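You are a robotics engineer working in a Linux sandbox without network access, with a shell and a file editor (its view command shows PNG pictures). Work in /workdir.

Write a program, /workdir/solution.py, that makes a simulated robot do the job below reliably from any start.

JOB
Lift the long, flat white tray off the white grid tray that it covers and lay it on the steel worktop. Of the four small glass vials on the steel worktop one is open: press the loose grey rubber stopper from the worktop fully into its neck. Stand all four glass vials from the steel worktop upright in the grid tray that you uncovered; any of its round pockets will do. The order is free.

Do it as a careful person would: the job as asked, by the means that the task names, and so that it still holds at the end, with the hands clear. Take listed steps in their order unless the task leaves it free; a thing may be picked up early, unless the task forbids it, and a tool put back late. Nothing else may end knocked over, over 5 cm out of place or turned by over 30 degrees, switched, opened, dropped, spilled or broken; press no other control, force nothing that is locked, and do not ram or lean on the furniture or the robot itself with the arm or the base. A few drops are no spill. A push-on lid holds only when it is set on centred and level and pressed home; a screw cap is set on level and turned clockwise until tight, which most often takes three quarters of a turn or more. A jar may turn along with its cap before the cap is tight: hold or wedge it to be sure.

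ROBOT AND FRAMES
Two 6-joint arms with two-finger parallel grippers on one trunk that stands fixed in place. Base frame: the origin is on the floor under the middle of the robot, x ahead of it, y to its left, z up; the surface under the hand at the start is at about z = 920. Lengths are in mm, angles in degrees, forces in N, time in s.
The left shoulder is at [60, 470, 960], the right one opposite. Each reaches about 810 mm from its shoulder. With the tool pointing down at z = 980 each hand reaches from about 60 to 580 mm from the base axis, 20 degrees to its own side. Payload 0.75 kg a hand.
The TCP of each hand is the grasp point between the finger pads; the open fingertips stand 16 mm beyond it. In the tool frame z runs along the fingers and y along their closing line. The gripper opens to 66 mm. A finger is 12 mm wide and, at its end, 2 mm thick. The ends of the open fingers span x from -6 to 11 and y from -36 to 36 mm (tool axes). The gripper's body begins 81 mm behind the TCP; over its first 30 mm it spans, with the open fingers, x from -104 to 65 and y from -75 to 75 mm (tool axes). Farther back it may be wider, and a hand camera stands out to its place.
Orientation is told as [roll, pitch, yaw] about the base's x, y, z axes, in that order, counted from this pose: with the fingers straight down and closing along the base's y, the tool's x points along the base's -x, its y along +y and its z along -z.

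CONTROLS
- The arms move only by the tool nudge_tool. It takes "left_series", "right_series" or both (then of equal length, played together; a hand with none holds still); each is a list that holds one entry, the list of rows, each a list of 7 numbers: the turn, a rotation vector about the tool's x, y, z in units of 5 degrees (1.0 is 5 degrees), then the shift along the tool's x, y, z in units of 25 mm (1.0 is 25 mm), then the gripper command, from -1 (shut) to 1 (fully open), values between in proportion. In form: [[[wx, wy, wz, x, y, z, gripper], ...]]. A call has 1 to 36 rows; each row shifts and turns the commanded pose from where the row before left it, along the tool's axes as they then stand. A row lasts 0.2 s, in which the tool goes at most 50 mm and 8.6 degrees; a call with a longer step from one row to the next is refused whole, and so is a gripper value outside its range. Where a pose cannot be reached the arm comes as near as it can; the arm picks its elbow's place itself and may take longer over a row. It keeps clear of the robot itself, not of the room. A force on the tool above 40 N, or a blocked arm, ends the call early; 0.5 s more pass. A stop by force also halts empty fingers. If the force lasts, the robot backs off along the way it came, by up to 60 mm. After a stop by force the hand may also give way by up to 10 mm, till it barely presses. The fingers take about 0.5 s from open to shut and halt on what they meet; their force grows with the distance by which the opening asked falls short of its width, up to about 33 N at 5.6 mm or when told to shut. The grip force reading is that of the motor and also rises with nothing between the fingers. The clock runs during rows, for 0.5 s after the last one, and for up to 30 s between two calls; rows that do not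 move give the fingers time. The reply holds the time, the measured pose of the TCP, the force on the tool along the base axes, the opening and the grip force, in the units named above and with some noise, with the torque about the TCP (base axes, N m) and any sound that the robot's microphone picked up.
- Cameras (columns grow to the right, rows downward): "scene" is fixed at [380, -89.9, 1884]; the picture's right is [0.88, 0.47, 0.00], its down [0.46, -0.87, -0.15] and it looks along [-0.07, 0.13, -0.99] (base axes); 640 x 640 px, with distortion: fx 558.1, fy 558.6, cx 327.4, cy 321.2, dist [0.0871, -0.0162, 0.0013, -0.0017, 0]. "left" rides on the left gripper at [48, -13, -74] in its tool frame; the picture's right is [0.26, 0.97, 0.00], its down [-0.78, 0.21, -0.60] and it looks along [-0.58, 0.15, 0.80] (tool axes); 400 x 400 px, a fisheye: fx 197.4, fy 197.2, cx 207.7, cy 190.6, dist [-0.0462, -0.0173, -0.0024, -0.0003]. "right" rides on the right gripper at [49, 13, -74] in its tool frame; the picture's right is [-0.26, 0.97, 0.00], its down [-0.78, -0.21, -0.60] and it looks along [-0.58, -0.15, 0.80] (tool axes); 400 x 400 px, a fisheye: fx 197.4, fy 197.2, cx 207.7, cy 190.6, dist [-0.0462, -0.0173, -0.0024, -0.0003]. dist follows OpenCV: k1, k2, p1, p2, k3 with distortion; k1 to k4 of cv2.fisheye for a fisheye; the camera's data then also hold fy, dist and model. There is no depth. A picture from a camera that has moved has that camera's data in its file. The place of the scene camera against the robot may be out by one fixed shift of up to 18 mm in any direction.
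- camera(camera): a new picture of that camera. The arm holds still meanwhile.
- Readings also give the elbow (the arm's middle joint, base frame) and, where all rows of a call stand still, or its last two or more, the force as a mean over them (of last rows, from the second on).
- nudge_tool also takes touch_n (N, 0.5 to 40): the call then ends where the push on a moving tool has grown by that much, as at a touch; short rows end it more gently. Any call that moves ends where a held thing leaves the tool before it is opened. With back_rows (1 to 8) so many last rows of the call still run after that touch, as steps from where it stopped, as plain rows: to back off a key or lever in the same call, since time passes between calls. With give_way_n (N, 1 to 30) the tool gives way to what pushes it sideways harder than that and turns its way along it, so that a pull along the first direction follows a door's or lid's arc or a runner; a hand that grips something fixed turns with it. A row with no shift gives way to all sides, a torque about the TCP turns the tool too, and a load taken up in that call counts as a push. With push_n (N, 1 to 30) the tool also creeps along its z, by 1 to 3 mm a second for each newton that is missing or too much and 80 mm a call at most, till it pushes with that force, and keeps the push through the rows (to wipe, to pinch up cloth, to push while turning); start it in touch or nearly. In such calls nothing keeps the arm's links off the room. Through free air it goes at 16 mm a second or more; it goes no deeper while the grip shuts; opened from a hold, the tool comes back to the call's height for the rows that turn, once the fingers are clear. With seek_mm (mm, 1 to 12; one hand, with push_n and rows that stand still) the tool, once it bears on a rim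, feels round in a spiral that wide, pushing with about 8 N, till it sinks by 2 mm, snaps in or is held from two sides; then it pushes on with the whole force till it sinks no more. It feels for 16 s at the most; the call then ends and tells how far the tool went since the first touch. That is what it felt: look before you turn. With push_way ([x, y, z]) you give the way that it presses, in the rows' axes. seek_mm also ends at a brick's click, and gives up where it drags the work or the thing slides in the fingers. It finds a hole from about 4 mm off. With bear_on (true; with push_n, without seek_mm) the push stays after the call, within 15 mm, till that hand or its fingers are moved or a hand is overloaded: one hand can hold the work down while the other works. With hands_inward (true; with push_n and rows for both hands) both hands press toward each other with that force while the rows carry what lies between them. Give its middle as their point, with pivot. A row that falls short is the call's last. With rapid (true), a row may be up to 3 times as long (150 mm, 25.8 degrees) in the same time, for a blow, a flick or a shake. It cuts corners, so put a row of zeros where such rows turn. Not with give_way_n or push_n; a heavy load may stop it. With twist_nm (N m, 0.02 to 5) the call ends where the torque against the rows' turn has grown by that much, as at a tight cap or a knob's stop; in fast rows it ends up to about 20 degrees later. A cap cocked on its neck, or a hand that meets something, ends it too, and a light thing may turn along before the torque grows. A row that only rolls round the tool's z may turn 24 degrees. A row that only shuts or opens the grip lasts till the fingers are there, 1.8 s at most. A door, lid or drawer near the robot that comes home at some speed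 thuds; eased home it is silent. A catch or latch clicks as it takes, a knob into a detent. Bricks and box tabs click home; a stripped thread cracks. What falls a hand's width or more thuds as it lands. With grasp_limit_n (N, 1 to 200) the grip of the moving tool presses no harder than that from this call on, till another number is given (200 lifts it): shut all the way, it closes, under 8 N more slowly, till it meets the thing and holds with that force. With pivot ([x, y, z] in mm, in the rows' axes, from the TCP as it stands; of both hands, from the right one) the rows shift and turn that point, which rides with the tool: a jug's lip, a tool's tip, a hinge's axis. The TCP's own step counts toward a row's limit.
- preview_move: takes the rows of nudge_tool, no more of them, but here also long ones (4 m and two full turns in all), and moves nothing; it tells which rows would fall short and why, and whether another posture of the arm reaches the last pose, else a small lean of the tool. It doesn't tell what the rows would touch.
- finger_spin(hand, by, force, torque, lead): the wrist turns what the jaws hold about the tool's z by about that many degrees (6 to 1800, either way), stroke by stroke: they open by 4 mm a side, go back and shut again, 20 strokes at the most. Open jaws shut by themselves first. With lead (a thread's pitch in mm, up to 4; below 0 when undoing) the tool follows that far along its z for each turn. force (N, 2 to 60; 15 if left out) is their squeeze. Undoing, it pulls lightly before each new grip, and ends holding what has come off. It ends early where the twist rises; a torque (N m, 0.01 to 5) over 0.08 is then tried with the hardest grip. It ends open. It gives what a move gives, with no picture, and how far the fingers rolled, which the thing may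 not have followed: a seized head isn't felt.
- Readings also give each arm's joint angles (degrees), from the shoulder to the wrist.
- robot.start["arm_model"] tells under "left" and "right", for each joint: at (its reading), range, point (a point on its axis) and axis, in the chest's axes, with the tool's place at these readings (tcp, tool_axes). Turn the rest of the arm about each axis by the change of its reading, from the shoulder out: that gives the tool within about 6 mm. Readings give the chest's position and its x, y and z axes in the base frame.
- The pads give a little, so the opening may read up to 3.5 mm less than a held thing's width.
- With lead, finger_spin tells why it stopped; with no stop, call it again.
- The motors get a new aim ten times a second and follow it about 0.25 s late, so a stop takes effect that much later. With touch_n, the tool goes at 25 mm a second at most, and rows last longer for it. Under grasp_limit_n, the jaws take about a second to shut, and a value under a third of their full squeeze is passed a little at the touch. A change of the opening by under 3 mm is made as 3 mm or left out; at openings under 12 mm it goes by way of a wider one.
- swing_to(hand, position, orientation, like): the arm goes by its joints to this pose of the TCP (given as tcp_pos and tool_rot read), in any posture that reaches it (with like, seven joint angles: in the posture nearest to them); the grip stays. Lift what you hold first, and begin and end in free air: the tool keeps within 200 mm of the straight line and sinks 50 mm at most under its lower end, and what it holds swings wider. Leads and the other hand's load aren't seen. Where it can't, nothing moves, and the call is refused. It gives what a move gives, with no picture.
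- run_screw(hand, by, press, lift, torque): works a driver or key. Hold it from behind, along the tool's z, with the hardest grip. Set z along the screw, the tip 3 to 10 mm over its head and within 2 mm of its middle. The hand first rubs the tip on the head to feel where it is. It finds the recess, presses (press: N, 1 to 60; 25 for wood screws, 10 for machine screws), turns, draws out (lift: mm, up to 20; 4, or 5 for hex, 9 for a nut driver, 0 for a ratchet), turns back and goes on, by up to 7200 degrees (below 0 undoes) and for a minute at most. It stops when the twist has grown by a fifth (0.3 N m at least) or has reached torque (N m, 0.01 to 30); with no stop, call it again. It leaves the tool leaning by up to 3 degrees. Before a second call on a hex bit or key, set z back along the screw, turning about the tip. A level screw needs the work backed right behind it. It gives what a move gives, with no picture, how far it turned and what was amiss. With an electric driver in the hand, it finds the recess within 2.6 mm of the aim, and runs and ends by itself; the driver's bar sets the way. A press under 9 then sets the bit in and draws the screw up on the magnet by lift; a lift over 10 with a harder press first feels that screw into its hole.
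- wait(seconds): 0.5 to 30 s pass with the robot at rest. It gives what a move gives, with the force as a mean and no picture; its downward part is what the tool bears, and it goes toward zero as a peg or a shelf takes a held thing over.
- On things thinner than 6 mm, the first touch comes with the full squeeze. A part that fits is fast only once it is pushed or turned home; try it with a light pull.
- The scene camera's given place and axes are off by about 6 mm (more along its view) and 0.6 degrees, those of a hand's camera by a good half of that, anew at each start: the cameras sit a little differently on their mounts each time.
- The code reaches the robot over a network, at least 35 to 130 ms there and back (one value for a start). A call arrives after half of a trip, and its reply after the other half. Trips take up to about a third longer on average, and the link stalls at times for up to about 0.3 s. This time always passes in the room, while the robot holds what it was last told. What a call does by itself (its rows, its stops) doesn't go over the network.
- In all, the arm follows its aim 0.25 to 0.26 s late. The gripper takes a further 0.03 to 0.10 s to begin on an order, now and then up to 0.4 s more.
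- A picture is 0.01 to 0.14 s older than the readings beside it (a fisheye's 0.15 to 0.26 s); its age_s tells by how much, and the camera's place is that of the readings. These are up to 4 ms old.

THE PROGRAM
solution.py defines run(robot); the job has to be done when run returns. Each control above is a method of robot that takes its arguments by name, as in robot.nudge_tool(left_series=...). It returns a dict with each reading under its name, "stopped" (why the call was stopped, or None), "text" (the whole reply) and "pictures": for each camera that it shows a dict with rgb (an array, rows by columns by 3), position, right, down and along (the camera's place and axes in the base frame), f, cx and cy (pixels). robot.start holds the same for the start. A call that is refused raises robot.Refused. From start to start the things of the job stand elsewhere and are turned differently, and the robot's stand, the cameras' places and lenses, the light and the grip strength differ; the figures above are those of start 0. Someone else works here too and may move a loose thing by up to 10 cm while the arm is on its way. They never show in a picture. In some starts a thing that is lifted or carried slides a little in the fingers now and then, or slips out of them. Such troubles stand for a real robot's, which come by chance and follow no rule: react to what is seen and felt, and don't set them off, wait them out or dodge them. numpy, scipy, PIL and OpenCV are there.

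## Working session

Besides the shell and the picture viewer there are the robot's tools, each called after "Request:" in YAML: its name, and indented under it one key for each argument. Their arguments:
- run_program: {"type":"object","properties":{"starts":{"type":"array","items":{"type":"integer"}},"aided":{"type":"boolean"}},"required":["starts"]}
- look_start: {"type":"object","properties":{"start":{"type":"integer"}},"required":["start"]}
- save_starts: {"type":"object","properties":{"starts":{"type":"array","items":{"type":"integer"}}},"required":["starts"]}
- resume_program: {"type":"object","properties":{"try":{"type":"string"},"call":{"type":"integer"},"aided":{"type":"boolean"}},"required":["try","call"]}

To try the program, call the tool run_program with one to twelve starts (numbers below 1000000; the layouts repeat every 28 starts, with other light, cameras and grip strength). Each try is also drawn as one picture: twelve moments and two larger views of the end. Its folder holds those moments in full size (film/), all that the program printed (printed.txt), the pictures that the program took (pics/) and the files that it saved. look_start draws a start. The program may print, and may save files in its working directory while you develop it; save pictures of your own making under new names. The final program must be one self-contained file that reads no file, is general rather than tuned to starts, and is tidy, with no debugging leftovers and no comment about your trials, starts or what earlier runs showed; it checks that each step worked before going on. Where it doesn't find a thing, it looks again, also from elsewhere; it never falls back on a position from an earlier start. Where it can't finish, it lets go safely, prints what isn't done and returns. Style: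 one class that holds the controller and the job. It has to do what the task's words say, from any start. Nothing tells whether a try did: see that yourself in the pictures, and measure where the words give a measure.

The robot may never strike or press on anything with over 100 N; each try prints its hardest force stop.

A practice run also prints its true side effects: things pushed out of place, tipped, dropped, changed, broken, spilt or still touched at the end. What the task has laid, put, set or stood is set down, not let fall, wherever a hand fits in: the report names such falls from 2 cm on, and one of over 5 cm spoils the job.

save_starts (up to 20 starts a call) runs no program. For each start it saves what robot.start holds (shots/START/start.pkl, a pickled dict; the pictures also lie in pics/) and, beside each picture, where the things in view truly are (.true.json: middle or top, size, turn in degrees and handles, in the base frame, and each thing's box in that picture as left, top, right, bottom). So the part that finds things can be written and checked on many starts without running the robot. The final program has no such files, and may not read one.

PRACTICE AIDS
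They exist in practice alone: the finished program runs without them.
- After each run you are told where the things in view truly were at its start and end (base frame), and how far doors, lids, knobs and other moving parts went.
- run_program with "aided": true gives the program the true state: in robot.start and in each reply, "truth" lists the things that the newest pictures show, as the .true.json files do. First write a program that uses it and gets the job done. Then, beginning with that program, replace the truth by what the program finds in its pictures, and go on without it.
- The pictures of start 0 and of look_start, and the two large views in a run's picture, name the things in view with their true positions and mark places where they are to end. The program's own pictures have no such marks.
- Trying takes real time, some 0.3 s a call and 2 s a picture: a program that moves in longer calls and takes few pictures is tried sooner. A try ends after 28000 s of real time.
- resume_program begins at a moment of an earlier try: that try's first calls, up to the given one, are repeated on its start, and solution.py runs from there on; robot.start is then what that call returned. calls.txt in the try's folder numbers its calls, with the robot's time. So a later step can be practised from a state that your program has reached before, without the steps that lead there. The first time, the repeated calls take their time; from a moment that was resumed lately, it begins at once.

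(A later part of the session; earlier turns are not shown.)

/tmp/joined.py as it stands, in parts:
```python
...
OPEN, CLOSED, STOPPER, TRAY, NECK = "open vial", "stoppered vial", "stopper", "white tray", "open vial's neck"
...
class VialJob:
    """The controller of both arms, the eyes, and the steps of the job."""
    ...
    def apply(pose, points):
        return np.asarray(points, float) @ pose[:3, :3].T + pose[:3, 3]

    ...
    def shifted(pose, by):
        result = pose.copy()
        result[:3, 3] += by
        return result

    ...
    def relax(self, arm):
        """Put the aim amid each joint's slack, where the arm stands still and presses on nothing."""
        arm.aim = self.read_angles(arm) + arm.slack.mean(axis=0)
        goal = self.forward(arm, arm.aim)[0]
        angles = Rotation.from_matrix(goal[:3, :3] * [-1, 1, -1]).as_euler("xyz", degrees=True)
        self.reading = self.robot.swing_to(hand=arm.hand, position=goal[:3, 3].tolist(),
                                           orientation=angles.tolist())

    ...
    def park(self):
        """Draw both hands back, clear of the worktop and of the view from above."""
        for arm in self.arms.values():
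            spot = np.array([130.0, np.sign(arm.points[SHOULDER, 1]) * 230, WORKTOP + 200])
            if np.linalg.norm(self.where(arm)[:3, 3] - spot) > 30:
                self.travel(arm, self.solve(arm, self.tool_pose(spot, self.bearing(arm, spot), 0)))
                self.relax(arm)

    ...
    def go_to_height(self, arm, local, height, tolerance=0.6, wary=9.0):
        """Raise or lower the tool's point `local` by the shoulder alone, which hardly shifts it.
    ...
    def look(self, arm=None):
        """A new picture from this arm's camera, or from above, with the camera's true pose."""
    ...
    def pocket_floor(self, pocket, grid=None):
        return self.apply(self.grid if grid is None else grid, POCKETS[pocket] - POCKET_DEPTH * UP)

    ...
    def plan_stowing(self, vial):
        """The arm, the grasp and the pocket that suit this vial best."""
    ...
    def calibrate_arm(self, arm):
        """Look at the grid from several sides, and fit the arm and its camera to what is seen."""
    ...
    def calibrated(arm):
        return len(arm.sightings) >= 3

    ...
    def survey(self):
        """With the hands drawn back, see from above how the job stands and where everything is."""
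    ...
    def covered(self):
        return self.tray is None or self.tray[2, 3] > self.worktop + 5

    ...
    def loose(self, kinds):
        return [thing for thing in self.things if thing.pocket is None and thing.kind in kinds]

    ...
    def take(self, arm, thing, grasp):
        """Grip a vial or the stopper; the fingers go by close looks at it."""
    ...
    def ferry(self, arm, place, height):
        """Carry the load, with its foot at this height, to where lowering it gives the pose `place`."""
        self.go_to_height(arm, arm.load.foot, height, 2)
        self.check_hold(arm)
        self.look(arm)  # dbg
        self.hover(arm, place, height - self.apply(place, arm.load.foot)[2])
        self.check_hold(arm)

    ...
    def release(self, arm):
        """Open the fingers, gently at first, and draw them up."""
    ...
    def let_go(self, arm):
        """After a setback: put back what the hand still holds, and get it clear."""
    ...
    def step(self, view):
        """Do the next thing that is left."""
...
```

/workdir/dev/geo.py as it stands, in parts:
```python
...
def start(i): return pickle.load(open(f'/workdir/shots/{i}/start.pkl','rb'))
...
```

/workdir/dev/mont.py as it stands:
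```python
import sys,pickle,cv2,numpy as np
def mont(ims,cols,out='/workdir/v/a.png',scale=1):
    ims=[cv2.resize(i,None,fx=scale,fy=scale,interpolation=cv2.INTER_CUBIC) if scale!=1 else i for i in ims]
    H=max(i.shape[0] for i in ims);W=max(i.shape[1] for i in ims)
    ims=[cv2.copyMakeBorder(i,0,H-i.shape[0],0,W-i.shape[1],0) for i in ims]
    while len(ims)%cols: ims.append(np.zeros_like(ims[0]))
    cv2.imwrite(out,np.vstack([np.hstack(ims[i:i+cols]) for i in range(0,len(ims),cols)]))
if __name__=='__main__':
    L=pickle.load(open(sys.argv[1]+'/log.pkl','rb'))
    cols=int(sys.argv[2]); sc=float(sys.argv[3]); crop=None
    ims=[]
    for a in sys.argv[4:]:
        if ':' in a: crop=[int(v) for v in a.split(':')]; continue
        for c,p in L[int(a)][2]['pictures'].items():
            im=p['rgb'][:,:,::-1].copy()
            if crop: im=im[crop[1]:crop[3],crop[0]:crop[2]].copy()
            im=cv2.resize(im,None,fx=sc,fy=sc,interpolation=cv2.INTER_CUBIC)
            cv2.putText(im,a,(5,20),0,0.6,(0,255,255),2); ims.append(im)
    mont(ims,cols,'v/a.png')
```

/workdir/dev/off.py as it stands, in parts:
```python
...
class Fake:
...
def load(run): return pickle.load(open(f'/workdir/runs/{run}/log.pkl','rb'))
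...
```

```bash
cd /workdir; cat dev/build.sh dev/harness.py dev/aided.py /tmp/exp_job.py dev/off.py dev/sub.py dev/mkres.py; ls dev runs | head -100
```

```text
cd /workdir; touch /tmp/res.py; (cat src/00_head.py; echo; cat src/[1-8]*.py dev/harness.py dev/aided.py /tmp/res.py /tmp/exp.py) > solution.py; python3 -c "import solution"; python3 dev/lint.py solution.py


import pickle, time, traceback
class Logged:
    def __init__(s, robot):
        s.r = robot; s.start = robot.start; s.Refused = robot.Refused; s.log = [('start', {}, dict(robot.start))]
    def __getattr__(s, name):
        def f(**k):
            o = getattr(s.r, name)(**k); s.log.append((name, k, dict(o)))
            if o.get('stopped'): print('STOPPED', len(s.log) - 1, o['stopped'])
            return o
        return f
    def save(s): pickle.dump(s.log, open('log.pkl', 'wb'))
def state_of(J):
    import copy
    return copy.deepcopy(dict(grid=J.grid, tray=J.tray, things=J.things, scene=J.scene_correction,
        arms={h: {k: getattr(a, k) for k in ('mount', 'mount_by_fingers', 'offsets', 'slack', 'sightings', 'opening')} for h, a in J.arms.items()}))
def restore(J, S):
    J.grid, J.tray, J.things, J.scene_correction = S['grid'], S['tray'], S['things'], S['scene']
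    for h, a in J.arms.items():
        for k, v in S['arms'][h].items(): setattr(a, k, v)
class Dev(VialJob):
    def look(self, arm=None):
        v = super().look(arm); log = self.robot.log
        log[-1][2]['state'] = state_of(self); log[-1][2]['by'] = [f.name for f in traceback.extract_stack()[-3:-1]]
        return v
def run(robot):
    np.set_printoptions(precision=2, suppress=True, linewidth=220, sign=' ')
    r = Logged(robot)
    try: experiment(r)
    except Exception as e: print('CRASH',repr(e),[(f.name,f.lineno) for f in traceback.extract_tb(e.__traceback__)[-4:]])
    finally: r.save()
class Aided(Dev):
    def survey(self):
        v=super().survey()
        for n,k,o in self.robot.log[::-1]:
            if n=='camera':
                for t in o.get('truth',[]):
                    if t.get('tilt',0)>=8 and ('vial' in t['name'] or 'stopper' in t['name'] or 'white' in t['name']): print('TIPPED',t['name'],t['centre'],t['tilt'])
                break
        return v
    def calibrate_arm(self,arm):
        super().calibrate_arm(arm); r=self.calibrate()
        print('cal',arm.hand,len(arm.sightings),np.degrees(arm.offsets),self.grid[:3,3],'res',np.abs(r).max().round(1),(arm.mount-arm.camera)[:3,3])
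def experiment(robot):
    import sys,io,contextlib
    class Tee(io.StringIO):
        def write(s,t): return super().write(t if t in('\n',' ') or not s.getvalue().endswith('\n') else '%d '%(len(robot.log)-1)+t)
    buf=Tee(); buf.write('\n')
    try:
        with contextlib.redirect_stdout(buf): Aided(robot).work()
    finally:
        open('out.txt','w').write(buf.getvalue()); seen=set()
        for l in buf.getvalue().split('\n'):
            b=l.partition(' ')[2]
            if b.startswith(('Setback','STOPPED','TIPPED','Not done','LOST','GRID')) and b[:30] not in seen and 'limit at 40' not in b: seen.add(b[:30]); print(l[:100])
import sys,os,pickle,time,json,glob,numpy as np,cv2
sys.path.insert(0,'/workdir/dev')
from mont import mont
from geo import truth,start
src=''.join(open(f).read() for f in sorted(glob.glob('/workdir/src/[0-8]*.py')))
open('/tmp/joined.py','w').write(src)
exec(compile(src,'/tmp/joined.py','exec'))
np.set_printoptions(precision=2,suppress=True,linewidth=220,sign=' ')
class Fake:
    def __init__(s,st): s.start=st; s.cur=st
    def camera(s,camera): return s.cur
    def wait(s,seconds): return s.rd
def load(run): return pickle.load(open(f'/workdir/runs/{run}/log.pkl','rb'))
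def replay(J,L,i):
    n,k,o=L[i]
    for j in range(i,-1,-1):
        if 'left_tcp_pos' in L[j][2]: J.reading=L[j][2]; break
    J.robot.cur=o; J.robot.rd=J.reading
    return J.look(J.arms.get(k['camera']))
def show(view,pix=(),sc=2,crop=None,mask=False,gamma=1.,label=None):
    im=view.picture['rgb'][:,:,::-1].copy()
    if gamma!=1: im=(255*(im/255.)**gamma).astype(np.uint8)
    if mask: im[view.clear<.5,2]=120
    x0=y0=0
    if crop is not None:
        x0,y0,x1,y1=[int(v) for v in crop]; im=cv2.copyMakeBorder(im,200,200,200,200,0)[y0+200:y1+200,x0+200:x1+200]
    im=cv2.resize(im,None,fx=sc,fy=sc,interpolation=cv2.INTER_CUBIC)
    for P,col in zip(pix,[(0,0,255),(0,255,0),(255,128,0),(0,255,255)]*9):
        for p in np.ravel(P): cv2.circle(im,(int(((p.real-x0+.5)*sc-.5)*4),int(((p.imag-y0+.5)*sc-.5)*4)),4,col,-1,shift=2)
    if label is not None: cv2.putText(im,str(label),(3,14),0,0.5,(0,255,255),1)
    return im
def true_things(T):
    out=[]
    for t in T:
        if 'centre' not in t: continue
        if t['name']=='glass vial': out.append((OPEN,np.array(t['centre'][:2])))
        if t['name']=='stoppered vial': out.append((CLOSED,np.array(t['centre'][:2])))
        if t['name']=='rubber stopper' and t['centre'][2]<940: out.append((STOPPER,np.array(t['centre'][:2])))
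    return out
def scene_job(i):
    st=start(i); J=VialJob(Fake(st)); G=np.array([t for t in truth(i) if 'grid' in t['name']][0]['centre'])+[0,0,14]
    v=J.look(); g=J.fit_grid(v,J.spot_grid(v,J.pose([450,50,GRID_TOP],np.eye(3)),(250,450),[0],[-4,0,4]),(2,1.5,1.5))
    J.grid=J.pose(G,np.eye(3)); J.scene_correction=J.grid@np.linalg.inv(g); return J,J.look()
def set_state(J,S):
    J.grid,J.tray,J.things,J.scene_correction=S['grid'],S['tray'],S['things'],S['scene']
    for h,a in J.arms.items():
        for kk,vv in S['arms'][h].items(): setattr(a,kk,vv)
def views(run,by=None):
    L=load(run); J=VialJob(Fake(L[0][2]))
    for i,(n,k,o) in enumerate(L):
        if n=='camera' and (by is None or o['by'][-1] in by):
            set_state(J,o['state']); yield i,J,replay(J,L,i),o
def commands(L,J,hand):
    a=J.arms[hand]; cmd=None
    for i,(n,k,o) in enumerate(L):
        if 'left_tcp_pos' in o: J.reading=o
        if n=='swing_to' and k['hand']==hand:
            cmd=J.pose(k['position'],Rotation.from_euler('xyz',k['orientation'],degrees=True).as_matrix()*[-1,1,-1])
        elif n=='nudge_tool' and hand+'_series' in k:
            for r in k[hand+'_series'][0]: cmd=cmd@J.pose(np.array(r[3:6])*25,J.turn(np.radians(r[:3])*5))
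        else: continue
        q=J.read_angles(a); yield i,k,o,np.degrees(q),np.degrees(J.inverse(a,cmd,q))
NAMES={'glass vial':OPEN,'stoppered vial':CLOSED,'rubber stopper':STOPPER}
def scenes(sel=lambda d:True):
    J=VialJob(Fake(start(0)))
    for d in pickle.load(open('/tmp/scenes.pkl','rb')):
        if not sel(d): continue
        J.robot.cur={'pictures':{'scene':d['pic']}}; J.scene_correction=d['corr']; J.grid=d['grid']
        tray=[t for t in d['T'] if 'white' in t['name']][0]; J.tray=J.pose(np.array(tray['centre'])-9*UP,J.turn(np.radians(tray['yaw']+90)*UP))
        d['tr']=[(NAMES[t['name']],np.r_[t['centre'][:2],920.]) for t in d['T'] if t['name'] in NAMES and t['foot_top_z'][0]<922 and t.get('tilt',0)<5]
        yield d,J,J.look()
def sub(p,a,b):
    p='/workdir/src/'+p; s=open(p).read(); assert s.count(a)==1,(p,a,s.count(a)); open(p,'w').write(s.replace(a,b))
def between(p,a,b,new):
    p='/workdir/src/'+p; s=open(p).read(); i=s.index(a); j=s.index(b,i) if b else len(s); open(p,'w').write(s[:i]+new+s[j:])
# usage: mkres.py run call  -> /tmp/res.py with resumed(robot, cls)
import sys,pickle,base64,zlib,numpy as np
run,call=sys.argv[1],int(sys.argv[2])
L=pickle.load(open(f'/workdir/runs/{run}/log.pkl','rb'))
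off=L[0][2].get('_offset',0)
st=dict(L[0][2].get('_first',L[0][2])); st['pictures']={c:{k:v for k,v in p.items() if k!='rgb'} for c,p in st['pictures'].items()}; st.pop('truth',None)
S=[o['state'] for n,k,o in L[:call-off+1] if 'state' in o][-1]
b=base64.b64encode(zlib.compress(pickle.dumps((st,S)))).decode()
open('/tmp/res.py','w').write(f'''
import base64,zlib
def resumed(robot,cls,relax=True):
    st,S=pickle.loads(zlib.decompress(base64.b64decode("{b}")))
    J=cls(SimpleNamespace(start=st)); J.robot=robot; restore(J,S)
    robot.log[0]=('start',{{}},dict(st,_offset={call},_first=st))
    J.reading=robot.wait(seconds=0.5)
    for a in J.arms.values():
        if relax: J.relax(a)
    return J
''')
dev:
aided.py
base.py
build.sh
case.py
ds_add.py
ds_pocket.py
ds_scene.py
ds_shots.py
ds_take.py
geo.py
gridfit.py
harness.py
lint.py
mkres.py
mont.py
moved.py
off.py
slid.py
slides.py
story.py
sub.py
t_fill.py
t_find.py
t_shots.py

runs:
003_start3
004_start3
005_start3
006_start3
007_start3
008_start3
009_start3
010_start3
011_start3
012_start3
013_start3
014_start3
015_start3
016_start3
017_start3
018_start3
019_start3
021_start1
022_start10
022_start12
022_start14
022_start19
022_start5
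022_start8
023_start12
026_start14
026_start5
026_start8
027_start0
027_start2
027_start4
027_start6
027_start7
027_start8
028_start8
029_start8
030_start11
030_start13
030_start15
030_start16
030_start17
030_start7
030_start8
030_start9
031_start11
032_start11
033_start11
034_start11
035_start10
035_start18
035_start19
035_start20
035_start21
035_start22
035_start23
035_start8
036_start220
036_start221
036_start222
036_start223
036_start224
036_start225
036_start226
036_start227
036_start228
036_start229
036_start230
036_start231
037_start147
037_start148
037_start35
037_start36
037_start63
```

```bash
cd /workdir; cat > /tmp/a.py <<'E'
exec(open('dev/off.py').read())
for run,c in (('047_start510',278),('030_start8',256)):
    L=load(run)
    for t in L[c][2]['truth']:
        if 'vial' in t['name'] or 'stopper' in t['name']: print(t)
    print()
J=VialJob(Fake(L[0][2]))
for a in J.arms.values(): print(np.degrees(a.limits).T, a.points, a.axes, np.degrees(a.rest))
E
python3 /tmp/a.py; grep -n "" runs/047_start510/out.txt | sed -n 60,100p; grep -l "left the tool" runs/*/out.txt runs/*/printed.txt
```

```text
{'name': 'glass vial', 'centre': [357.0, -31.0, 956.0], 'size': [25.0, 25.0, 48.0], 'yaw': 107.0, 'tilt': 0, 'foot_top_z': [932.0, 980.0]}
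{'name': 'stoppered vial', 'centre': [430.0, 130.0, 956.0], 'size': [25.0, 25.0, 48.0], 'yaw': -109.0, 'tilt': 0, 'foot_top_z': [932.0, 980.0]}
{'name': 'stoppered vial', 'centre': [429.0, -32.0, 956.0], 'size': [25.0, 25.0, 48.0], 'yaw': -74.0, 'tilt': 0, 'foot_top_z': [932.0, 980.0]}
{'name': 'stoppered vial', 'centre': [499.0, -122.0, 931.0], 'size': [25.0, 25.0, 48.0], 'yaw': -14.0, 'tilt': 93, 'foot_top_z': [912.0, 950.0]}
{'name': 'rubber stopper', 'centre': [330.0, -150.0, 925.0], 'size': [19.0, 19.0, 10.0], 'yaw': -90.0, 'tilt': 0, 'foot_top_z': [920.0, 930.0]}
{'name': 'rubber stopper', 'centre': [430.0, 130.0, 978.0], 'size': [19.0, 19.0, 10.0], 'yaw': -109.0, 'tilt': 0, 'foot_top_z': [973.0, 983.0]}
{'name': 'rubber stopper', 'centre': [429.0, -32.0, 978.0], 'size': [19.0, 19.0, 10.0], 'yaw': -74.0, 'tilt': 0, 'foot_top_z': [973.0, 983.0]}
{'name': 'rubber stopper', 'centre': [503.0, -100.0, 930.0], 'size': [19.0, 19.0, 10.0], 'yaw': -14.0, 'tilt': 93, 'foot_top_z': [916.0, 943.0]}

{'name': 'glass vial', 'centre': [357.0, 68.0, 956.0], 'size': [25.0, 25.0, 48.0], 'yaw': 72.0, 'tilt': 0, 'foot_top_z': [932.0, 980.0]}
{'name': 'stoppered vial', 'centre': [503.0, 231.0, 956.0], 'size': [25.0, 25.0, 48.0], 'yaw': -103.0, 'tilt': 0, 'foot_top_z': [932.0, 980.0]}
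{'name': 'stoppered vial', 'centre': [430.0, 69.0, 956.0], 'size': [25.0, 25.0, 48.0], 'yaw': -77.0, 'tilt': 0, 'foot_top_z': [932.0, 980.0]}
{'name': 'stoppered vial', 'centre': [369.0, -151.0, 931.0], 'size': [25.0, 25.0, 48.0], 'yaw': -159.0, 'tilt': 93, 'foot_top_z': [912.0, 950.0]}
{'name': 'rubber stopper', 'centre': [377.0, -172.0, 930.0], 'size': [19.0, 19.0, 10.0], 'yaw': -159.0, 'tilt': 93, 'foot_top_z': [916.0, 943.0]}
{'name': 'rubber stopper', 'centre': [330.0, -50.0, 925.0], 'size': [19.0, 19.0, 10.0], 'yaw': -90.0, 'tilt': 0, 'foot_top_z': [920.0, 930.0]}
{'name': 'rubber stopper', 'centre': [430.0, 69.0, 978.0], 'size': [19.0, 19.0, 10.0], 'yaw': -77.0, 'tilt': 0, 'foot_top_z': [973.0, 983.0]}
{'name': 'rubber stopper', 'centre': [503.0, 231.0, 978.0], 'size': [19.0, 19.0, 10.0], 'yaw': -103.0, 'tilt': 0, 'foot_top_z': [973.0, 983.0]}

[[-175. -104.    2. -175. -105. -175.]
 [ 175.   70.  178.  175.  126.  175.]] [[   60.1   470.1   911.9]
 [   60.1   470.1   959.9]
 [  102.1   437.   1261. ]
 [  256.    315.4  1300. ]
 [  333.    254.6  1319.5]
 [  332.    255.4  1214.7]] [[ 0.    0.   -1.  ]
 [ 0.62  0.78  0.  ]
 [ 0.62  0.78  0.  ]
 [-0.77  0.61 -0.19]
 [ 0.62  0.78 -0.  ]
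 [ 0.01 -0.01  1.  ]] [ 38.29  -1.16  79.93   0.04 101.92  38.17]
[[-175. -104.    2. -175. -105. -175.]
 [ 175.   70.  178.  175.  126.  175.]] [[  60.1 -469.9  911.8]
 [  60.1 -469.9  959.9]
 [ 159.1 -287.  1184.2]
 [ 244.3 -129.5 1273.2]
 [ 286.9  -50.8 1317.8]
 [ 286.2  -51.9 1213.1]] [[ 0.    0.    1.  ]
 [-0.88  0.48  0.  ]
 [-0.88  0.48  0.  ]
 [ 0.43  0.79  0.45]
 [-0.88  0.48  0.  ]
 [-0.01 -0.01 -1.  ]] [  61.58   31.62   31.93    0.05  117.2    61.49]
60:278 survey stopper 329,-150 0.79;
61:278 TIPPED stoppered vial [499.0, -122.0, 931.0] 93
62:278 TIPPED rubber stopper [503.0, -100.0, 930.0] 93
63:278 stopper [ 329.4  -149.6   919.98] right 6
64:281 measured stopper [ 0.6 -2.2  0. ] 0.82
65:284 measured stopper [-0.4  0.2  0.2] 0.82
66:295 measured stopper [ 0.2  0.2 -0.4] 0.84
67:296 width 16.3 [ 4.88 -0.13 22.68]
68:304 pocket [-0.36 -1.16 -0.41] 9
69:304 vial [ 0.6  1.   0. ] 0.56
70:304 in hand [ 0.4   0.   -0.04] 0.58
71:318 insert 0 6.1 0.5 [ 0.57  1.04 -5.53]
72:327 tray 20 [ 371.61  359.77  919.98] 0.63
73:327 filled [ 0.76  0.66  0.6 ] 0.1
74:327 capped 0.38
75:327 survey
76:327 TIPPED stoppered vial [499.0, -122.0, 931.0] 93
77:327 TIPPED rubber stopper [503.0, -100.0, 930.0] 93
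78:330 pocket [-0.33 -1.12 -0.23] 18
79:330 rests [ 0.2  0.4  2. ] 0.79
80:337 press 22 False [-0.53  0.24 49.41]
81:338 STOPPED 338 stopped in row 6 (right hand): the force on the tool passed its limit at 40 N (the readings are from after the stop); the commanded pose is now the measured one
82:339 press 26 True [  0.03   0.66  50.33]
83:344 tray 20 [ 370.81  359.77  919.98] 0.64
84:344 filled [ 0.74  0.66  0.61] 0.1
85:344 capped 0.38
86:344 survey
87:344 TIPPED stoppered vial [499.0, -122.0, 931.0] 93
88:344 TIPPED rubber stopper [503.0, -100.0, 930.0] 93
89:369 Setback: no loose stoppered vial was found
90:371 tray 20 [ 371.61  359.77  919.98] 0.64
91:371 filled [ 0.72  0.66  0.6 ] 0.1
92:371 capped 0.38
93:371 survey
94:371 TIPPED stoppered vial [499.0, -122.0, 931.0] 93
95:371 TIPPED rubber stopper [503.0, -100.0, 930.0] 93
96:396 Setback: no loose stoppered vial was found
97:398 tray 20 [ 361.61  359.77  919.98] 0.63
98:398 filled [ 0.72  0.64  0.59] 0.09
99:398 capped 0.39
100:398 survey
runs/027_start7/out.txt
runs/027_start8/out.txt
runs/030_start8/out.txt
runs/047_start510/out.txt
runs/027_start7/printed.txt
runs/027_start8/printed.txt
runs/030_start8/printed.txt
runs/047_start510/printed.txt
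```

```bash
cd /workdir; for r in 027_start7 027_start8 030_start8 047_start510; do echo == $r; grep -B4 -A4 "left the tool" runs/$r/out.txt | cut -c1-170; done; ls runs | sed 's/.*start//' | sort -nu | wc -l; ls runs | wc -l
```

```text
== 027_start7
35 survey stoppered 363,-244 0.89; stoppered 523,-143 0.86; stoppered 530,257 0.83; open vial 550,-253 0.77; stopper 332,-143 0.80;
38 tray check [ 0.  0.] 0.7
45 tray check [ 0.  0.] 0.7
46 width 10.4 [  3.65  41.42  32.51]
52 STOPPED 52 stopped in row 19 (left hand): the held thing left the tool; the commanded pose is now the measured one
53 Setback: the arm was stopped on its way
59 tray [ 394.02  164.83  947.7 ] 0.34 26
59 Setback: the white tray was not found
61 tray [ 393.22  264.03  947.7 ] 0.64 26
== 027_start8
35 survey stoppered 536,345 0.86; stoppered 519,-54 0.84; stoppered 359,-151 0.83; open vial 448,-43 0.79; stopper 330,-51 0.83;
38 tray check [ 0.  0.] 0.63
46 tray check [ 0.  0.] 0.64
47 width 10.2 [  2.32  40.87  33.99]
53 STOPPED 53 stopped in row 17 (left hand): the held thing left the tool; the commanded pose is now the measured one
54 Setback: the arm was stopped on its way
59 tray [ 400.24  263.96  948.13] 0.48 21
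59 survey stoppered 536,346 0.85; stoppered 519,-55 0.85; open vial 447,-43 0.83; stoppered 358,-152 0.82; stopper 329,-52 0.83;
59 TIPPED flat white tray [397.0, 306.0, 951.0] 8
== 030_start8
238 measured stoppered vial [ 5. -1.  0.] 0.75
241 measured stoppered vial [ 0.   0.   0.2] 0.75
244 measured stoppered vial [ 0.   0.2  0. ] 0.57
245 width 19.4 [ 20.78   0.83  38.16]
248 STOPPED 248 stopped in row 11 (left hand): the held thing left the tool; the commanded pose is now the measured one
249 Setback: the stoppered vial is not in the fingers
256 tray [ 370.61  460.98  919.98] 0.78 30
256 filled [ 0.31  0.24  0.33] 0.07
256 survey stoppered 334,-47 0.64; stopper 381,-171 0.43;
== 047_start510
253 measured stoppered vial [ 2.6  0.2  0. ] 0.92
256 measured stoppered vial [ 0.2 -0.2  0. ] 0.94
264 measured stoppered vial [-0.2  0.   0. ] 0.91
265 width 20.9 [15.05 -0.53 35.29]
271 STOPPED 271 stopped in row 15 (right hand): the held thing left the tool; the commanded pose is now the measured one
272 Setback: the arm was stopped on its way
278 tray 20 [ 371.61  359.77  919.98] 0.64
278 filled [ 0.27  0.66  0.6 ] 0.09
278 survey stopper 329,-150 0.79;
58
92
```

```bash
cd /workdir; cat > /tmp/exp_drop.py <<'E'
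class Dropper(Aided):
    drop_at=None
    def send(self,arm,aims,grips=None,**o):
        if self.drop_at is not None and len(aims)>8:
            k=int(2+self.drop_at*(len(aims)-6)); self.drop_at=None
            grips=[arm.opening]*k+[28.]*(len(aims)-k)
        return super().send(arm,aims,grips,**o)
def experiment(robot):
    import io,contextlib
    rng=np.random.default_rng(int(abs(robot.start['left_tcp_pos'][0])*1000))
    J=Dropper(robot); out=[]
    with contextlib.redirect_stdout(io.StringIO()):
        for a in J.arms.values(): J.relax(a)
        while J.covered():
            J.step(J.survey()) if J.grid is None or J.covered() else 0
            v=J.survey()
        for a in J.arms.values():
            if not J.calibrated(a): J.calibrate_arm(a)
        J.survey()
        for vial in J.loose((OPEN,CLOSED)):
            try:
                plan=J.plan_stowing(vial); arm=plan.arm; floor=J.pocket_floor(plan.pocket)
                J.take(arm,vial,plan.grasp)
                J.go_to_height(arm,arm.load.foot,plan.height,2)
                f=J.drop_at=rng.uniform(0.15,0.85); p0=vial.foot.copy()
                try: J.ferry(arm,J.shifted(plan.place,floor-J.apply(plan.place,arm.load.foot)),plan.height)
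                except Setback as e: pass
                J.release(arm); J.park(); J.look(); T=robot.log[-1][2]['truth']
                out.append((round(f,2),p0[:2].round(),floor[:2].round(),len(robot.log)-1,[(t['name'][:3],t['centre'],t['tilt']) for t in T if 'vial' in t['name']]))
            except Exception as e: out.append(('err',repr(e))); J.let_go(arm)
    prev=None
    for o in out:
        if o[0]=='err': print(o); continue
        print(*o[:4],[x for x in o[4] if prev is not None and x not in prev] if prev else o[4]); prev=o[4]
E
cp /tmp/exp_drop.py /tmp/exp.py; : > /tmp/res.py; sh dev/build.sh
```

```text
(no output)
```

Request:
run_program:
  starts: [0,3,7,12,15,20]
  aided: true

```text
start 0: the program ran to its end; ended at 361 s after 214 calls; force stops 0; side effects: out vial tipped; out vial tipped; spare vial tipped; sample vial tipped; sample vial was dropped, not set down; glass vial was let fall 4 cm into its place; picture: runs/048_start0/film.png
truly, at the start (base frame, mm): flat white tray middle [430.0, 50.0, 957.0], turned -90.0 degrees; steel worktop top [427.0, 197.0, 920.0], turned -90.0 degrees; glass vial middle [328.0, -199.0, 944.0], turned 172.0 degrees; side grid tray middle [430.0, 50.0, 934.0], turned -90.0 degrees; stoppered vial middle [530.0, 250.0, 944.0], turned -90.0 degrees; stoppered vial middle [520.0, -150.0, 944.0], turned -90.0 degrees; stoppered vial middle [360.0, -250.0, 944.0], turned -90.0 degrees; rubber stopper middle [330.0, -150.0, 925.0], turned -90.0 degrees; rubber stopper middle [360.0, -250.0, 966.0], turned -90.0 degrees; rubber stopper middle [520.0, -150.0, 966.0], turned -90.0 degrees; rubber stopper middle [530.0, 250.0, 966.0], turned -90.0 degrees
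truly, at the end (base frame, mm): flat white tray middle [359.0, 369.0, 929.0], turned -90.0 degrees; steel worktop top [427.0, 197.0, 920.0], turned -90.0 degrees; glass vial middle [345.0, -165.0, 931.0], turned 141.0 degrees; side grid tray middle [430.0, 50.0, 934.0], turned -90.0 degrees; stoppered vial middle [539.0, 252.0, 931.0], turned -111.0 degrees; stoppered vial middle [440.0, -68.0, 942.0], turned -67.0 degrees; stoppered vial middle [377.0, -227.0, 931.0], turned -59.0 degrees; rubber stopper middle [330.0, -150.0, 925.0], turned -90.0 degrees; rubber stopper middle [396.0, -216.0, 930.0], turned -59.0 degrees; rubber stopper middle [456.0, -58.0, 955.0], turned -67.0 degrees
truly, parts that move: lane stop peg slides from 0 (shut) to 25 (open) mm: 0 at the start, 0 to 0 on the way, 0 at the end
0.63 [ 519. -146.] [355. -28.] 131 [('gla', [328.0, -199.0, 944.0], 0), ('sto', [530.0, 250.0, 944.0], 0), ('sto', [440.0, -68.0, 942.0], 57), ('sto', [360.0, -250.0, 944.0], 0)]
0.16 [ 526.  255.] [ 464.  135.] 159 [('sto', [539.0, 252.0, 931.0], 93)]
0.15 [ 359. -247.] [355. -28.] 186 [('sto', [377.0, -227.0, 931.0], 93)]
0.17 [ 327. -197.] [355. -28.] 214 [('gla', [345.0, -165.0, 931.0], 95)]

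start 3: the program ran to its end; ended at 346 s after 202 calls; force stops 0; side effects: out vial tipped; out vial tipped; spare vial tipped; sample vial tipped; sample vial was dropped, not set down; out vial was dropped, not set down; picture: runs/048_start3/film.png
truly, at the start (base frame, mm): flat white tray middle [430.0, 50.0, 957.0], turned -90.0 degrees; steel worktop top [426.0, 197.0, 920.0], turned -90.0 degrees; glass vial middle [440.0, -212.0, 944.0], turned 170.0 degrees; side grid tray middle [430.0, 50.0, 934.0], turned -90.0 degrees; stoppered vial middle [530.0, 250.0, 944.0], turned -90.0 degrees; stoppered vial middle [520.0, -150.0, 944.0], turned -90.0 degrees; stoppered vial middle [360.0, -250.0, 944.0], turned -90.0 degrees; rubber stopper middle [360.0, -250.0, 966.0], turned -90.0 degrees; rubber stopper middle [330.0, -150.0, 925.0], turned -90.0 degrees; rubber stopper middle [520.0, -150.0, 966.0], turned -90.0 degrees; rubber stopper middle [530.0, 250.0, 966.0], turned -90.0 degrees
truly, at the end (base frame, mm): flat white tray middle [363.0, 372.0, 929.0], turned -90.0 degrees; steel worktop top [426.0, 197.0, 920.0], turned -90.0 degrees; glass vial middle [382.0, -70.0, 953.0], turned 177.0 degrees; side grid tray middle [430.0, 50.0, 934.0], turned -90.0 degrees; stoppered vial middle [486.0, 181.0, 931.0], turned -66.0 degrees; stoppered vial middle [461.0, -93.0, 931.0], turned -83.0 degrees; stoppered vial middle [366.0, -113.0, 931.0], turned 127.0 degrees; rubber stopper middle [330.0, -150.0, 925.0], turned -90.0 degrees; rubber stopper middle [380.0, -95.0, 930.0], turned 127.0 degrees; rubber stopper middle [506.0, 189.0, 930.0], turned -66.0 degrees; rubber stopper middle [482.0, -88.0, 930.0], turned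 -83.0 degrees
truly, parts that move: lane stop peg slides from 0 (shut) to 25 (open) mm: 0 at the start, 0 to 0 on the way, 0 at the end; infeed switch turns from 0 (shut) to 60 (open) degrees: 0 at the start, 0 to 0 on the way, 0 at the end; main switch turns from 0 (shut) to 60 (open) degrees: 60 at the start, 60 to 60 on the way, 60 at the end
0.56 [ 361. -247.] [358. -28.] 120 [('gla', [440.0, -212.0, 944.0], 0), ('sto', [530.0, 250.0, 944.0], 0), ('sto', [520.0, -150.0, 944.0], 0), ('sto', [376.0, -120.0, 931.0], 94)]
0.66 [ 441. -209.] [358. -28.] 152 [('gla', [382.0, -70.0, 953.0], 50), ('sto', [366.0, -113.0, 931.0], 94)]
0.64 [ 521. -147.] [395. -28.] 179 [('sto', [461.0, -93.0, 931.0], 93)]
0.73 [ 528.  255.] [ 431.  135.] 202 [('sto', [486.0, 181.0, 931.0], 93)]

start 7: the program ran to its end; ended at 357 s after 213 calls; force stops 0; side effects: out vial tipped; out vial tipped; spare vial tipped; sample vial tipped; sample vial was dropped, not set down; picture: runs/048_start7/film.png
truly, at the start (base frame, mm): flat white tray middle [430.0, 50.0, 957.0], turned -90.0 degrees; steel worktop top [426.0, 197.0, 920.0], turned -90.0 degrees; glass vial middle [546.0, -258.0, 944.0], turned -87.0 degrees; side grid tray middle [430.0, 50.0, 934.0], turned -90.0 degrees; stoppered vial middle [530.0, 250.0, 944.0], turned -90.0 degrees; stoppered vial middle [520.0, -150.0, 944.0], turned -90.0 degrees; stoppered vial middle [360.0, -250.0, 944.0], turned -90.0 degrees; rubber stopper middle [360.0, -250.0, 966.0], turned -90.0 degrees; rubber stopper middle [330.0, -150.0, 925.0], turned -90.0 degrees; rubber stopper middle [520.0, -150.0, 966.0], turned -90.0 degrees; rubber stopper middle [530.0, 250.0, 966.0], turned -90.0 degrees
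truly, at the end (base frame, mm): flat white tray middle [361.0, 371.0, 929.0], turned -90.0 degrees; steel worktop top [426.0, 197.0, 920.0], turned -90.0 degrees; glass vial middle [508.0, -147.0, 931.0], turned 95.0 degrees; side grid tray middle [430.0, 50.0, 934.0], turned -90.0 degrees; stoppered vial middle [509.0, 204.0, 931.0], turned -115.0 degrees; stoppered vial middle [470.0, -97.0, 931.0], turned -67.0 degrees; stoppered vial middle [374.0, -206.0, 931.0], turned -51.0 degrees; rubber stopper middle [330.0, -150.0, 925.0], turned -90.0 degrees; rubber stopper middle [392.0, -193.0, 930.0], turned -51.0 degrees; rubber stopper middle [491.0, -88.0, 930.0], turned -67.0 degrees; rubber stopper middle [529.0, 195.0, 930.0], turned -115.0 degrees
truly, parts that move: lane stop peg slides from 0 (shut) to 25 (open) mm: 0 at the start, 0 to 0 on the way, 0 at the end; infeed switch turns from 0 (shut) to 60 (open) degrees: 0 at the start, 0 to 0 on the way, 0 at the end; main switch turns from 0 (shut) to 60 (open) degrees: 60 at the start, 60 to 60 on the way, 60 at the end
0.3 [ 354. -251.] [350. -30.] 128 [('gla', [546.0, -258.0, 944.0], 0), ('sto', [530.0, 250.0, 944.0], 0), ('sto', [520.0, -150.0, 944.0], 0), ('sto', [374.0, -206.0, 931.0], 93)]
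0.47 [ 525.  249.] [ 461.  131.] 157 [('sto', [509.0, 204.0, 931.0], 93)]
0.53 [ 514. -150.] [350. -30.] 186 [('sto', [470.0, -97.0, 931.0], 93)]
0.41 [ 540. -258.] [350. -30.] 213 [('gla', [508.0, -147.0, 931.0], 95)]

start 12: the program ran to its end; ended at 351 s after 207 calls; force stops 0; side effects: out vial tipped; out vial tipped; spare vial tipped; sample vial tipped; spare vial was dropped, not set down; sample vial was dropped, not set down; picture: runs/048_start12/film.png
truly, at the start (base frame, mm): flat white tray middle [430.0, 50.0, 957.0], turned -90.0 degrees; steel worktop top [426.0, 197.0, 920.0], turned -90.0 degrees; glass vial middle [444.0, -212.0, 944.0], turned 69.0 degrees; side grid tray middle [430.0, 50.0, 934.0], turned -90.0 degrees; stoppered vial middle [530.0, 250.0, 944.0], turned -90.0 degrees; stoppered vial middle [520.0, -150.0, 944.0], turned -90.0 degrees; stoppered vial middle [360.0, -250.0, 944.0], turned -90.0 degrees; rubber stopper middle [360.0, -250.0, 966.0], turned -90.0 degrees; rubber stopper middle [330.0, -150.0, 925.0], turned -90.0 degrees; rubber stopper middle [520.0, -150.0, 966.0], turned -90.0 degrees; rubber stopper middle [530.0, 250.0, 966.0], turned -90.0 degrees
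truly, at the end (base frame, mm): flat white tray middle [364.0, 411.0, 929.0], turned -90.0 degrees; steel worktop top [426.0, 197.0, 920.0], turned -90.0 degrees; glass vial middle [415.0, -114.0, 931.0], turned -62.0 degrees; side grid tray middle [430.0, 50.0, 934.0], turned -90.0 degrees; stoppered vial middle [466.0, 189.0, 931.0], turned 61.0 degrees; stoppered vial middle [530.0, -136.0, 931.0], turned -68.0 degrees; stoppered vial middle [374.0, -169.0, 931.0], turned -46.0 degrees; rubber stopper middle [330.0, -150.0, 925.0], turned -90.0 degrees; rubber stopper middle [391.0, -154.0, 930.0], turned -46.0 degrees; rubber stopper middle [450.0, 204.0, 930.0], turned 61.0 degrees
truly, parts that move: lane stop peg slides from 0 (shut) to 25 (open) mm: 0 at the start, 0 to 0 on the way, 0 at the end; infeed switch turns from 0 (shut) to 60 (open) degrees: 0 at the start, 0 to 0 on the way, 0 at the end; main switch turns from 0 (shut) to 60 (open) degrees: 60 at the start, 60 to 60 on the way, 60 at the end
0.67 [ 446. -210.] [359. -28.] 124 [('gla', [415.0, -114.0, 931.0], 95), ('sto', [530.0, 250.0, 944.0], 0), ('sto', [520.0, -150.0, 944.0], 0), ('sto', [360.0, -250.0, 944.0], 0)]
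0.7 [ 531.  254.] [ 433.  134.] 152 [('sto', [466.0, 189.0, 931.0], 94)]
0.44 [ 362. -248.] [359. -28.] 179 [('sto', [374.0, -169.0, 931.0], 93)]
0.27 [ 523. -147.] [396. -28.] 207 [('sto', [530.0, -136.0, 931.0], 93)]

start 15: the program ran to its end; ended at 96 s after 55 calls; force stops 0; side effects: none; picture: runs/048_start15/film.png
truly, at the start (base frame, mm): flat white tray middle [430.0, 50.0, 957.0], turned -90.0 degrees; steel worktop top [427.0, 197.0, 920.0], turned -90.0 degrees; glass vial middle [353.0, -194.0, 944.0], turned 101.0 degrees; side grid tray middle [430.0, 50.0, 934.0], turned -90.0 degrees; stoppered vial middle [530.0, 250.0, 944.0], turned -90.0 degrees; stoppered vial middle [520.0, -150.0, 944.0], turned -90.0 degrees; stoppered vial middle [360.0, -250.0, 944.0], turned -90.0 degrees; rubber stopper middle [360.0, -250.0, 966.0], turned -90.0 degrees; rubber stopper middle [330.0, -150.0, 925.0], turned -90.0 degrees; rubber stopper middle [520.0, -150.0, 966.0], turned -90.0 degrees; rubber stopper middle [530.0, 250.0, 966.0], turned -90.0 degrees
truly, at the end (base frame, mm): flat white tray middle [369.0, 453.0, 929.0], turned -90.0 degrees; steel worktop top [427.0, 197.0, 920.0], turned -90.0 degrees; glass vial middle [353.0, -194.0, 944.0], turned 101.0 degrees; side grid tray middle [430.0, 50.0, 934.0], turned -90.0 degrees; stoppered vial middle [530.0, 250.0, 944.0], turned -90.0 degrees; stoppered vial middle [520.0, -150.0, 944.0], turned -90.0 degrees; stoppered vial middle [360.0, -250.0, 944.0], turned -90.0 degrees; rubber stopper middle [360.0, -250.0, 966.0], turned -90.0 degrees; rubber stopper middle [530.0, 250.0, 966.0], turned -90.0 degrees; rubber stopper middle [330.0, -150.0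, 925.0], turned -90.0 degrees; lane stop peg middle [670.0, 355.0, 928.0], slid to 0.0 (shut 0.0, open 25.0); doser plunger middle [525.0, 750.0, 1138.0], slid to -0.0 (shut 0.0, open 20.0); rubber stopper middle [520.0, -150.0, 966.0], turned -90.0 degrees
truly, parts that move: lane stop peg slides from 0 (shut) to 25 (open) mm: 0 at the start, 0 to 0 on the way, 0 at the end; doser plunger slides from 0 (shut) to 20 (open) mm: -0 at the start, -0 to -0 on the way, -0 at the end
CRASH RuntimeError('the arm was stopped on its way') [('step', 1316), ('uncover_grid', 1201), ('carry', 284), ('follow', 266)]

start 20: the program ran to its end; ended at 354 s after 215 calls; force stops 0; side effects: out vial tipped; out vial tipped; spare vial tipped; sample vial tipped; spare vial was dropped, not set down; sample vial was dropped, not set down; picture: runs/048_start20/film.png
truly, at the start (base frame, mm): flat white tray middle [430.0, 50.0, 957.0], turned -90.0 degrees; steel worktop top [427.0, 197.0, 920.0], turned -90.0 degrees; glass vial middle [313.0, -214.0, 944.0], turned -47.0 degrees; side grid tray middle [430.0, 50.0, 934.0], turned -90.0 degrees; stoppered vial middle [530.0, 250.0, 944.0], turned -90.0 degrees; stoppered vial middle [520.0, -150.0, 944.0], turned -90.0 degrees; stoppered vial middle [360.0, -250.0, 944.0], turned -90.0 degrees; rubber stopper middle [360.0, -250.0, 966.0], turned -90.0 degrees; rubber stopper middle [330.0, -150.0, 925.0], turned -90.0 degrees; rubber stopper middle [520.0, -150.0, 966.0], turned -90.0 degrees; rubber stopper middle [530.0, 250.0, 966.0], turned -90.0 degrees
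truly, at the end (base frame, mm): flat white tray middle [369.0, 369.0, 929.0], turned -89.0 degrees; steel worktop top [427.0, 197.0, 920.0], turned -90.0 degrees; glass vial middle [396.0, -130.0, 931.0], turned -180.0 degrees; side grid tray middle [430.0, 50.0, 934.0], turned -90.0 degrees; stoppered vial middle [487.0, 187.0, 931.0], turned -101.0 degrees; stoppered vial middle [460.0, -92.0, 931.0], turned -65.0 degrees; stoppered vial middle [383.0, -192.0, 931.0], turned -45.0 degrees; rubber stopper middle [338.0, -142.0, 926.0], turned -132.0 degrees; rubber stopper middle [400.0, -177.0, 930.0], turned -45.0 degrees; rubber stopper middle [481.0, -83.0, 930.0], turned -65.0 degrees; rubber stopper middle [508.0, 182.0, 930.0], turned -101.0 degrees
truly, parts that move: lane stop peg slides from 0 (shut) to 25 (open) mm: 0 at the start, 0 to 0 on the way, 0 at the end; infeed switch turns from 0 (shut) to 60 (open) degrees: 0 at the start, 0 to 0 on the way, 0 at the end; main switch turns from 0 (shut) to 60 (open) degrees: 60 at the start, 60 to 60 on the way, 60 at the end
0.33 [ 362. -250.] [357. -30.] 131 [('gla', [313.0, -214.0, 944.0], 0), ('sto', [530.0, 250.0, 944.0], 0), ('sto', [520.0, -150.0, 944.0], 0), ('sto', [383.0, -192.0, 931.0], 93)]
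0.57 [ 522. -149.] [357. -30.] 157 [('sto', [460.0, -92.0, 931.0], 93)]
0.6 [ 530.  251.] [ 430.  132.] 188 [('sto', [487.0, 187.0, 931.0], 93)]
0.34 [ 315. -214.] [357. -30.] 215 [('gla', [396.0, -130.0, 931.0], 94)]
```

```bash
cd /workdir; cat > /tmp/a.py <<'E'
exec(open('dev/off.py').read())
L=load('048_start15')
for i in range(46,len(L)):
    n,k,o=L[i]
    print(i,n,o.get('stopped'),o.get('left_tcp_pos'),o.get('left_gripper_width'),o.get('left_wrist_force'), len(k.get('left_series',[[]])[0]), [t['centre']+[t['tilt']] for t in o.get('truth',[]) if 'white' in t['name']])
print(L[-2][2]['text'][:900])
E
python3 /tmp/a.py
```

```text
46 wait None [393.7, 44.8, 966.8] 21.6 [-7.0, 10.6, 0.1] 0 [[430.0, 50.0, 957.0, 0]]
47 camera None None None None 0 [[430.0, 50.0, 957.0, 0]]
48 nudge_tool None [393.8, 44.2, 973.7] 21.6 [10.9, -17.0, 3.8] 9 [[430.0, 49.0, 964.0, 0]]
49 wait None [393.9, 44.0, 973.2] 21.5 [11.3, -16.6, 3.8] 0 [[430.0, 49.0, 964.0, 0]]
50 camera None None None None 0 [[430.0, 49.0, 963.0, 0]]
51 nudge_tool None [324.4, 451.6, 985.6] 21.5 [-6.4, -0.5, -3.3] 35 [[362.0, 453.0, 976.0, 1]]
52 wait None [324.4, 451.6, 985.6] 21.5 [-6.1, 1.1, -3.7] 0 [[362.0, 453.0, 976.0, 1]]
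53 camera None None None None 0 [[362.0, 453.0, 976.0, 1]]
54 nudge_tool stopped in row 10 (left hand): the held thing left the tool; the commanded pose is now the measured one [326.3, 451.4, 950.6] 11.9 [4.3, -0.6, 2.4] 10 [[370.0, 453.0, 929.0, 0]]
55 swing_to None [325.9, 451.4, 950.6] 12.1 [0.9, 0.0, -6.0] 0 [[369.0, 453.0, 929.0, 0]]
time_s: 95.6
left_tcp_pos: [326.3, 451.4, 950.6]
left_tool_rot: [5.8, 3.1, -91.7]
left_wrist_force: [4.3, -0.6, 2.4]
left_wrist_torque: [-0.02, 0.33, 0.06]
left_gripper_width: 11.9
left_gripper_force: 0.6
left_joint angles: [6.8, -16.8, 0.0, 129.4, -4.2, 61.9, -83.4]
left_elbow: [31.0, 472.8, 1264.1]
right_tcp_pos: [127.7, -237.5, 1124.6]
right_tool_rot: [-0.3, -1.2, 74.0]
right_wrist_force: [0.6, 2.2, 3.5]
right_wrist_torque: [-0.28, 0.07, -0.01]
right_gripper_width: 66.0
right_gripper_force: 0.0
right_joint angles: [74.0, -21.6, 0.0, 99.4, -0.3, 101.1, -0.1]
right_elbow: [45.0, -523.1, 1261.0]
left joints allow a turn about the tool's z of: [90.0, -250.0]
chest position: [0.2, -0.1, 959.9]
chest axes: [[1.0, 0.0, 0.0], [0.0, 1.0, 0.0], [0.0, 0.0, 1.0]]
stopped in row 10 (left hand): the held thing left the tool; the commanded pose is now the measured one
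```

```bash
cd /workdir; cat runs/0[3-4]*/out.txt | grep "above floor" | awk '{print $4}' | sort -n | awk '{a[NR]=$1} END{print NR; for(i=NR-25;i<=NR;i++) printf "%s ",a[i]; print ""; print a[1],a[int(NR/2)]}'; cat dev/slides.py; cat runs/04[0-7]*/out.txt | grep " stow " | awk '{print $NF}' | sort -n | uniq -c | tr '\n' ';'
```

```text
201
0.7 0.7 0.7 0.7 0.7 0.7 0.8 0.8 0.8 0.9 0.9 1.1 1.1 1.2 1.3 1.4 1.5 1.7 1.7 2.5 2.6 2.7 3.4 3.8 4.3 4.4 
-1.0 0.4
exec(open('/workdir/dev/off.py').read())
for run in sys.argv[1:]:
    L=load(run); J=VialJob(Fake(L[0][2])); ref=None; out=[]
    for i,(n,k,o) in enumerate(L):
        if n!='camera': J.reading=o if 'left_tcp_pos' in o else J.reading; continue
        if k['camera']=='scene' or o['by'][-1] not in('close_on','ferry','insert','look_at_pocket'): continue
        set_state(J,o['state']); a=J.arms[k['camera']]; w=J.width(a)
        if w>24 or w<13: continue
        tool=J.where(a); tip=J.apply(tool,FINGERTIPS)
        T=[t for t in o['truth'] if 'centre' in t and ('vial' in t['name'] if w>18.3 else t['name']=='rubber stopper')]
        t=min(T,key=lambda t:np.linalg.norm(np.array(t['centre'])-tip))
        lean=np.degrees(np.arctan2(-tool[2,0],-tool[2,2]))
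        if o['by'][-1]=='close_on': ref=lean; out.append('\n '+t['name'][:9]+' %.0f'%lean)
        out.append('%s(%.0f,%.0f)'%(o['by'][-1][0],tip[2]-t['centre'][2],t['tilt']-abs(lean-ref)))
    print(run,' '.join(out))
     15 4;      1 5;      3 6;      3 7;      3 8;      1 9;      2 10;      3 19;      2 20;      4 21;      3 22;      2 23;      1 31;      1 32;      1 34;      1 36;      9 37;      3 38;      2 39;      2 49;      1 50;
```

```bash
cd /workdir; cat > /tmp/a.py <<'E'
exec(open('dev/off.py').read())
import collections
res=collections.defaultdict(list)
for run in sorted(os.listdir('runs')):
    if run[:3] not in ('044','045','046','047') or not os.path.exists(f'runs/{run}/log.pkl'): continue
    L=load(run)
    for i,(n,k,o) in enumerate(L):
        if n=='camera' and o.get('by') and o['by'][-1] in('ferry','look_at_pocket') and o['by'][-2] in('stow',):
            z=[t['centre'][2] for t in o['truth'] if 'vial' in t['name'] and t['centre'][2]>960]
            if z: res[o['by'][-1]].append(z[0])
for k,v in res.items(): print(k,sorted(collections.Counter(v).items()))
E
python3 /tmp/a.py
```

```text
ferry [(982.0, 3), (983.0, 5), (984.0, 5), (985.0, 12), (986.0, 16), (987.0, 7), (988.0, 3), (989.0, 3), (1004.0, 1), (1020.0, 1)]
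look_at_pocket [(979.0, 5), (980.0, 9), (981.0, 4), (982.0, 13), (983.0, 8), (984.0, 9), (985.0, 2), (986.0, 3), (1004.0, 1), (1016.0, 1)]
```

```bash
cd /workdir; cat > /tmp/a.py <<'E'
exec(open('dev/off.py').read())
for run,a,b,h in (('047_start510',262,274,'right'),('030_start8',243,251,'left')):
  L=load(run)
  for i in range(a,b):
    n,k,o=L[i]
    print(i,n,(o.get('stopped') or '')[:30],o.get('time_s'),o.get(h+'_tcp_pos'),o.get(h+'_gripper_width'),len(k.get(h+'_series',[[]])[0]), [t['centre']+[t['tilt']] for t in o.get('truth',[]) if 'vial' in t['name'] and n=='camera' and t['centre'][2]!=956])
# drop tests: height before drop
for s in (0,3,7,12,20):
  L=load(f'048_start{s}'); out=[]
  for i,(n,k,o) in enumerate(L):
    if n=='camera' and o.get('by',[''])[-1]=='ferry': out.append([(t['name'][:3],t['centre']) for t in o['truth'] if 'vial' in t['name'] and t['centre'][2]>970])
  print(s,out)
E
python3 /tmp/a.py
```

```text
262 nudge_tool  402.9 [358.7, -252.3, 959.8] 39.8 2 []
263 wait  404.0 [358.7, -252.2, 959.8] 39.8 0 []
264 camera  None None None 0 [[360.0, -250.0, 944.0, 0]]
265 nudge_tool  406.6 [358.5, -251.4, 958.8] 20.9 7 []
266 wait  407.7 [358.5, -251.4, 958.8] 20.9 0 []
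267 camera  None None None 0 [[360.0, -250.0, 944.0, 0]]
268 nudge_tool  410.3 [356.3, -253.6, 1002.7] 20.9 10 []
269 wait  411.4 [356.2, -253.6, 1002.7] 20.9 0 []
270 camera  None None None 0 [[359.0, -251.0, 988.0, 7]]
271 nudge_tool stopped in row 15 (right hand) 415.5 [451.6, -108.8, 997.8] 9.9 25 []
272 swing_to  416.2 [451.6, -108.8, 997.8] 9.9 0 []
273 camera  None None None 0 [[499.0, -122.0, 931.0, 93]]
243 wait  407.2 [359.1, -139.8, 958.0] 40.1 0 []
244 camera  None None None 0 [[360.0, -150.0, 944.0, 0]]
245 nudge_tool  409.5 [359.2, -139.9, 958.4] 19.4 6 []
246 wait  410.6 [359.2, -140.0, 958.4] 19.4 0 []
247 camera  None None None 0 [[359.0, -150.0, 944.0, 1]]
248 nudge_tool stopped in row 11 (left hand): 413.8 [359.3, -139.9, 987.8] 16.3 11 []
249 swing_to  414.5 [359.2, -139.9, 987.2] 16.3 0 []
250 camera  None None None 0 [[369.0, -151.0, 931.0, 93]]
0 [[('sto', [520.0, -151.0, 984.0])], [('sto', [529.0, 249.0, 985.0])], [('sto', [358.0, -250.0, 1004.0])], [('gla', [327.0, -200.0, 985.0])]]
3 [[('sto', [359.0, -250.0, 985.0])], [('gla', [440.0, -213.0, 984.0])], [('sto', [520.0, -150.0, 982.0])], [('sto', [530.0, 249.0, 984.0])]]
7 [[('sto', [360.0, -250.0, 984.0])], [('sto', [530.0, 250.0, 984.0])], [('sto', [520.0, -149.0, 982.0])], [('gla', [545.0, -258.0, 983.0])]]
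12 [[('gla', [444.0, -211.0, 983.0])], [('sto', [530.0, 249.0, 989.0])], [('sto', [360.0, -250.0, 985.0])], [('sto', [520.0, -150.0, 985.0])]]
20 [[('sto', [359.0, -250.0, 985.0])], [('sto', [520.0, -150.0, 985.0])], [('sto', [530.0, 249.0, 985.0])], [('gla', [312.0, -214.0, 985.0])]]
```

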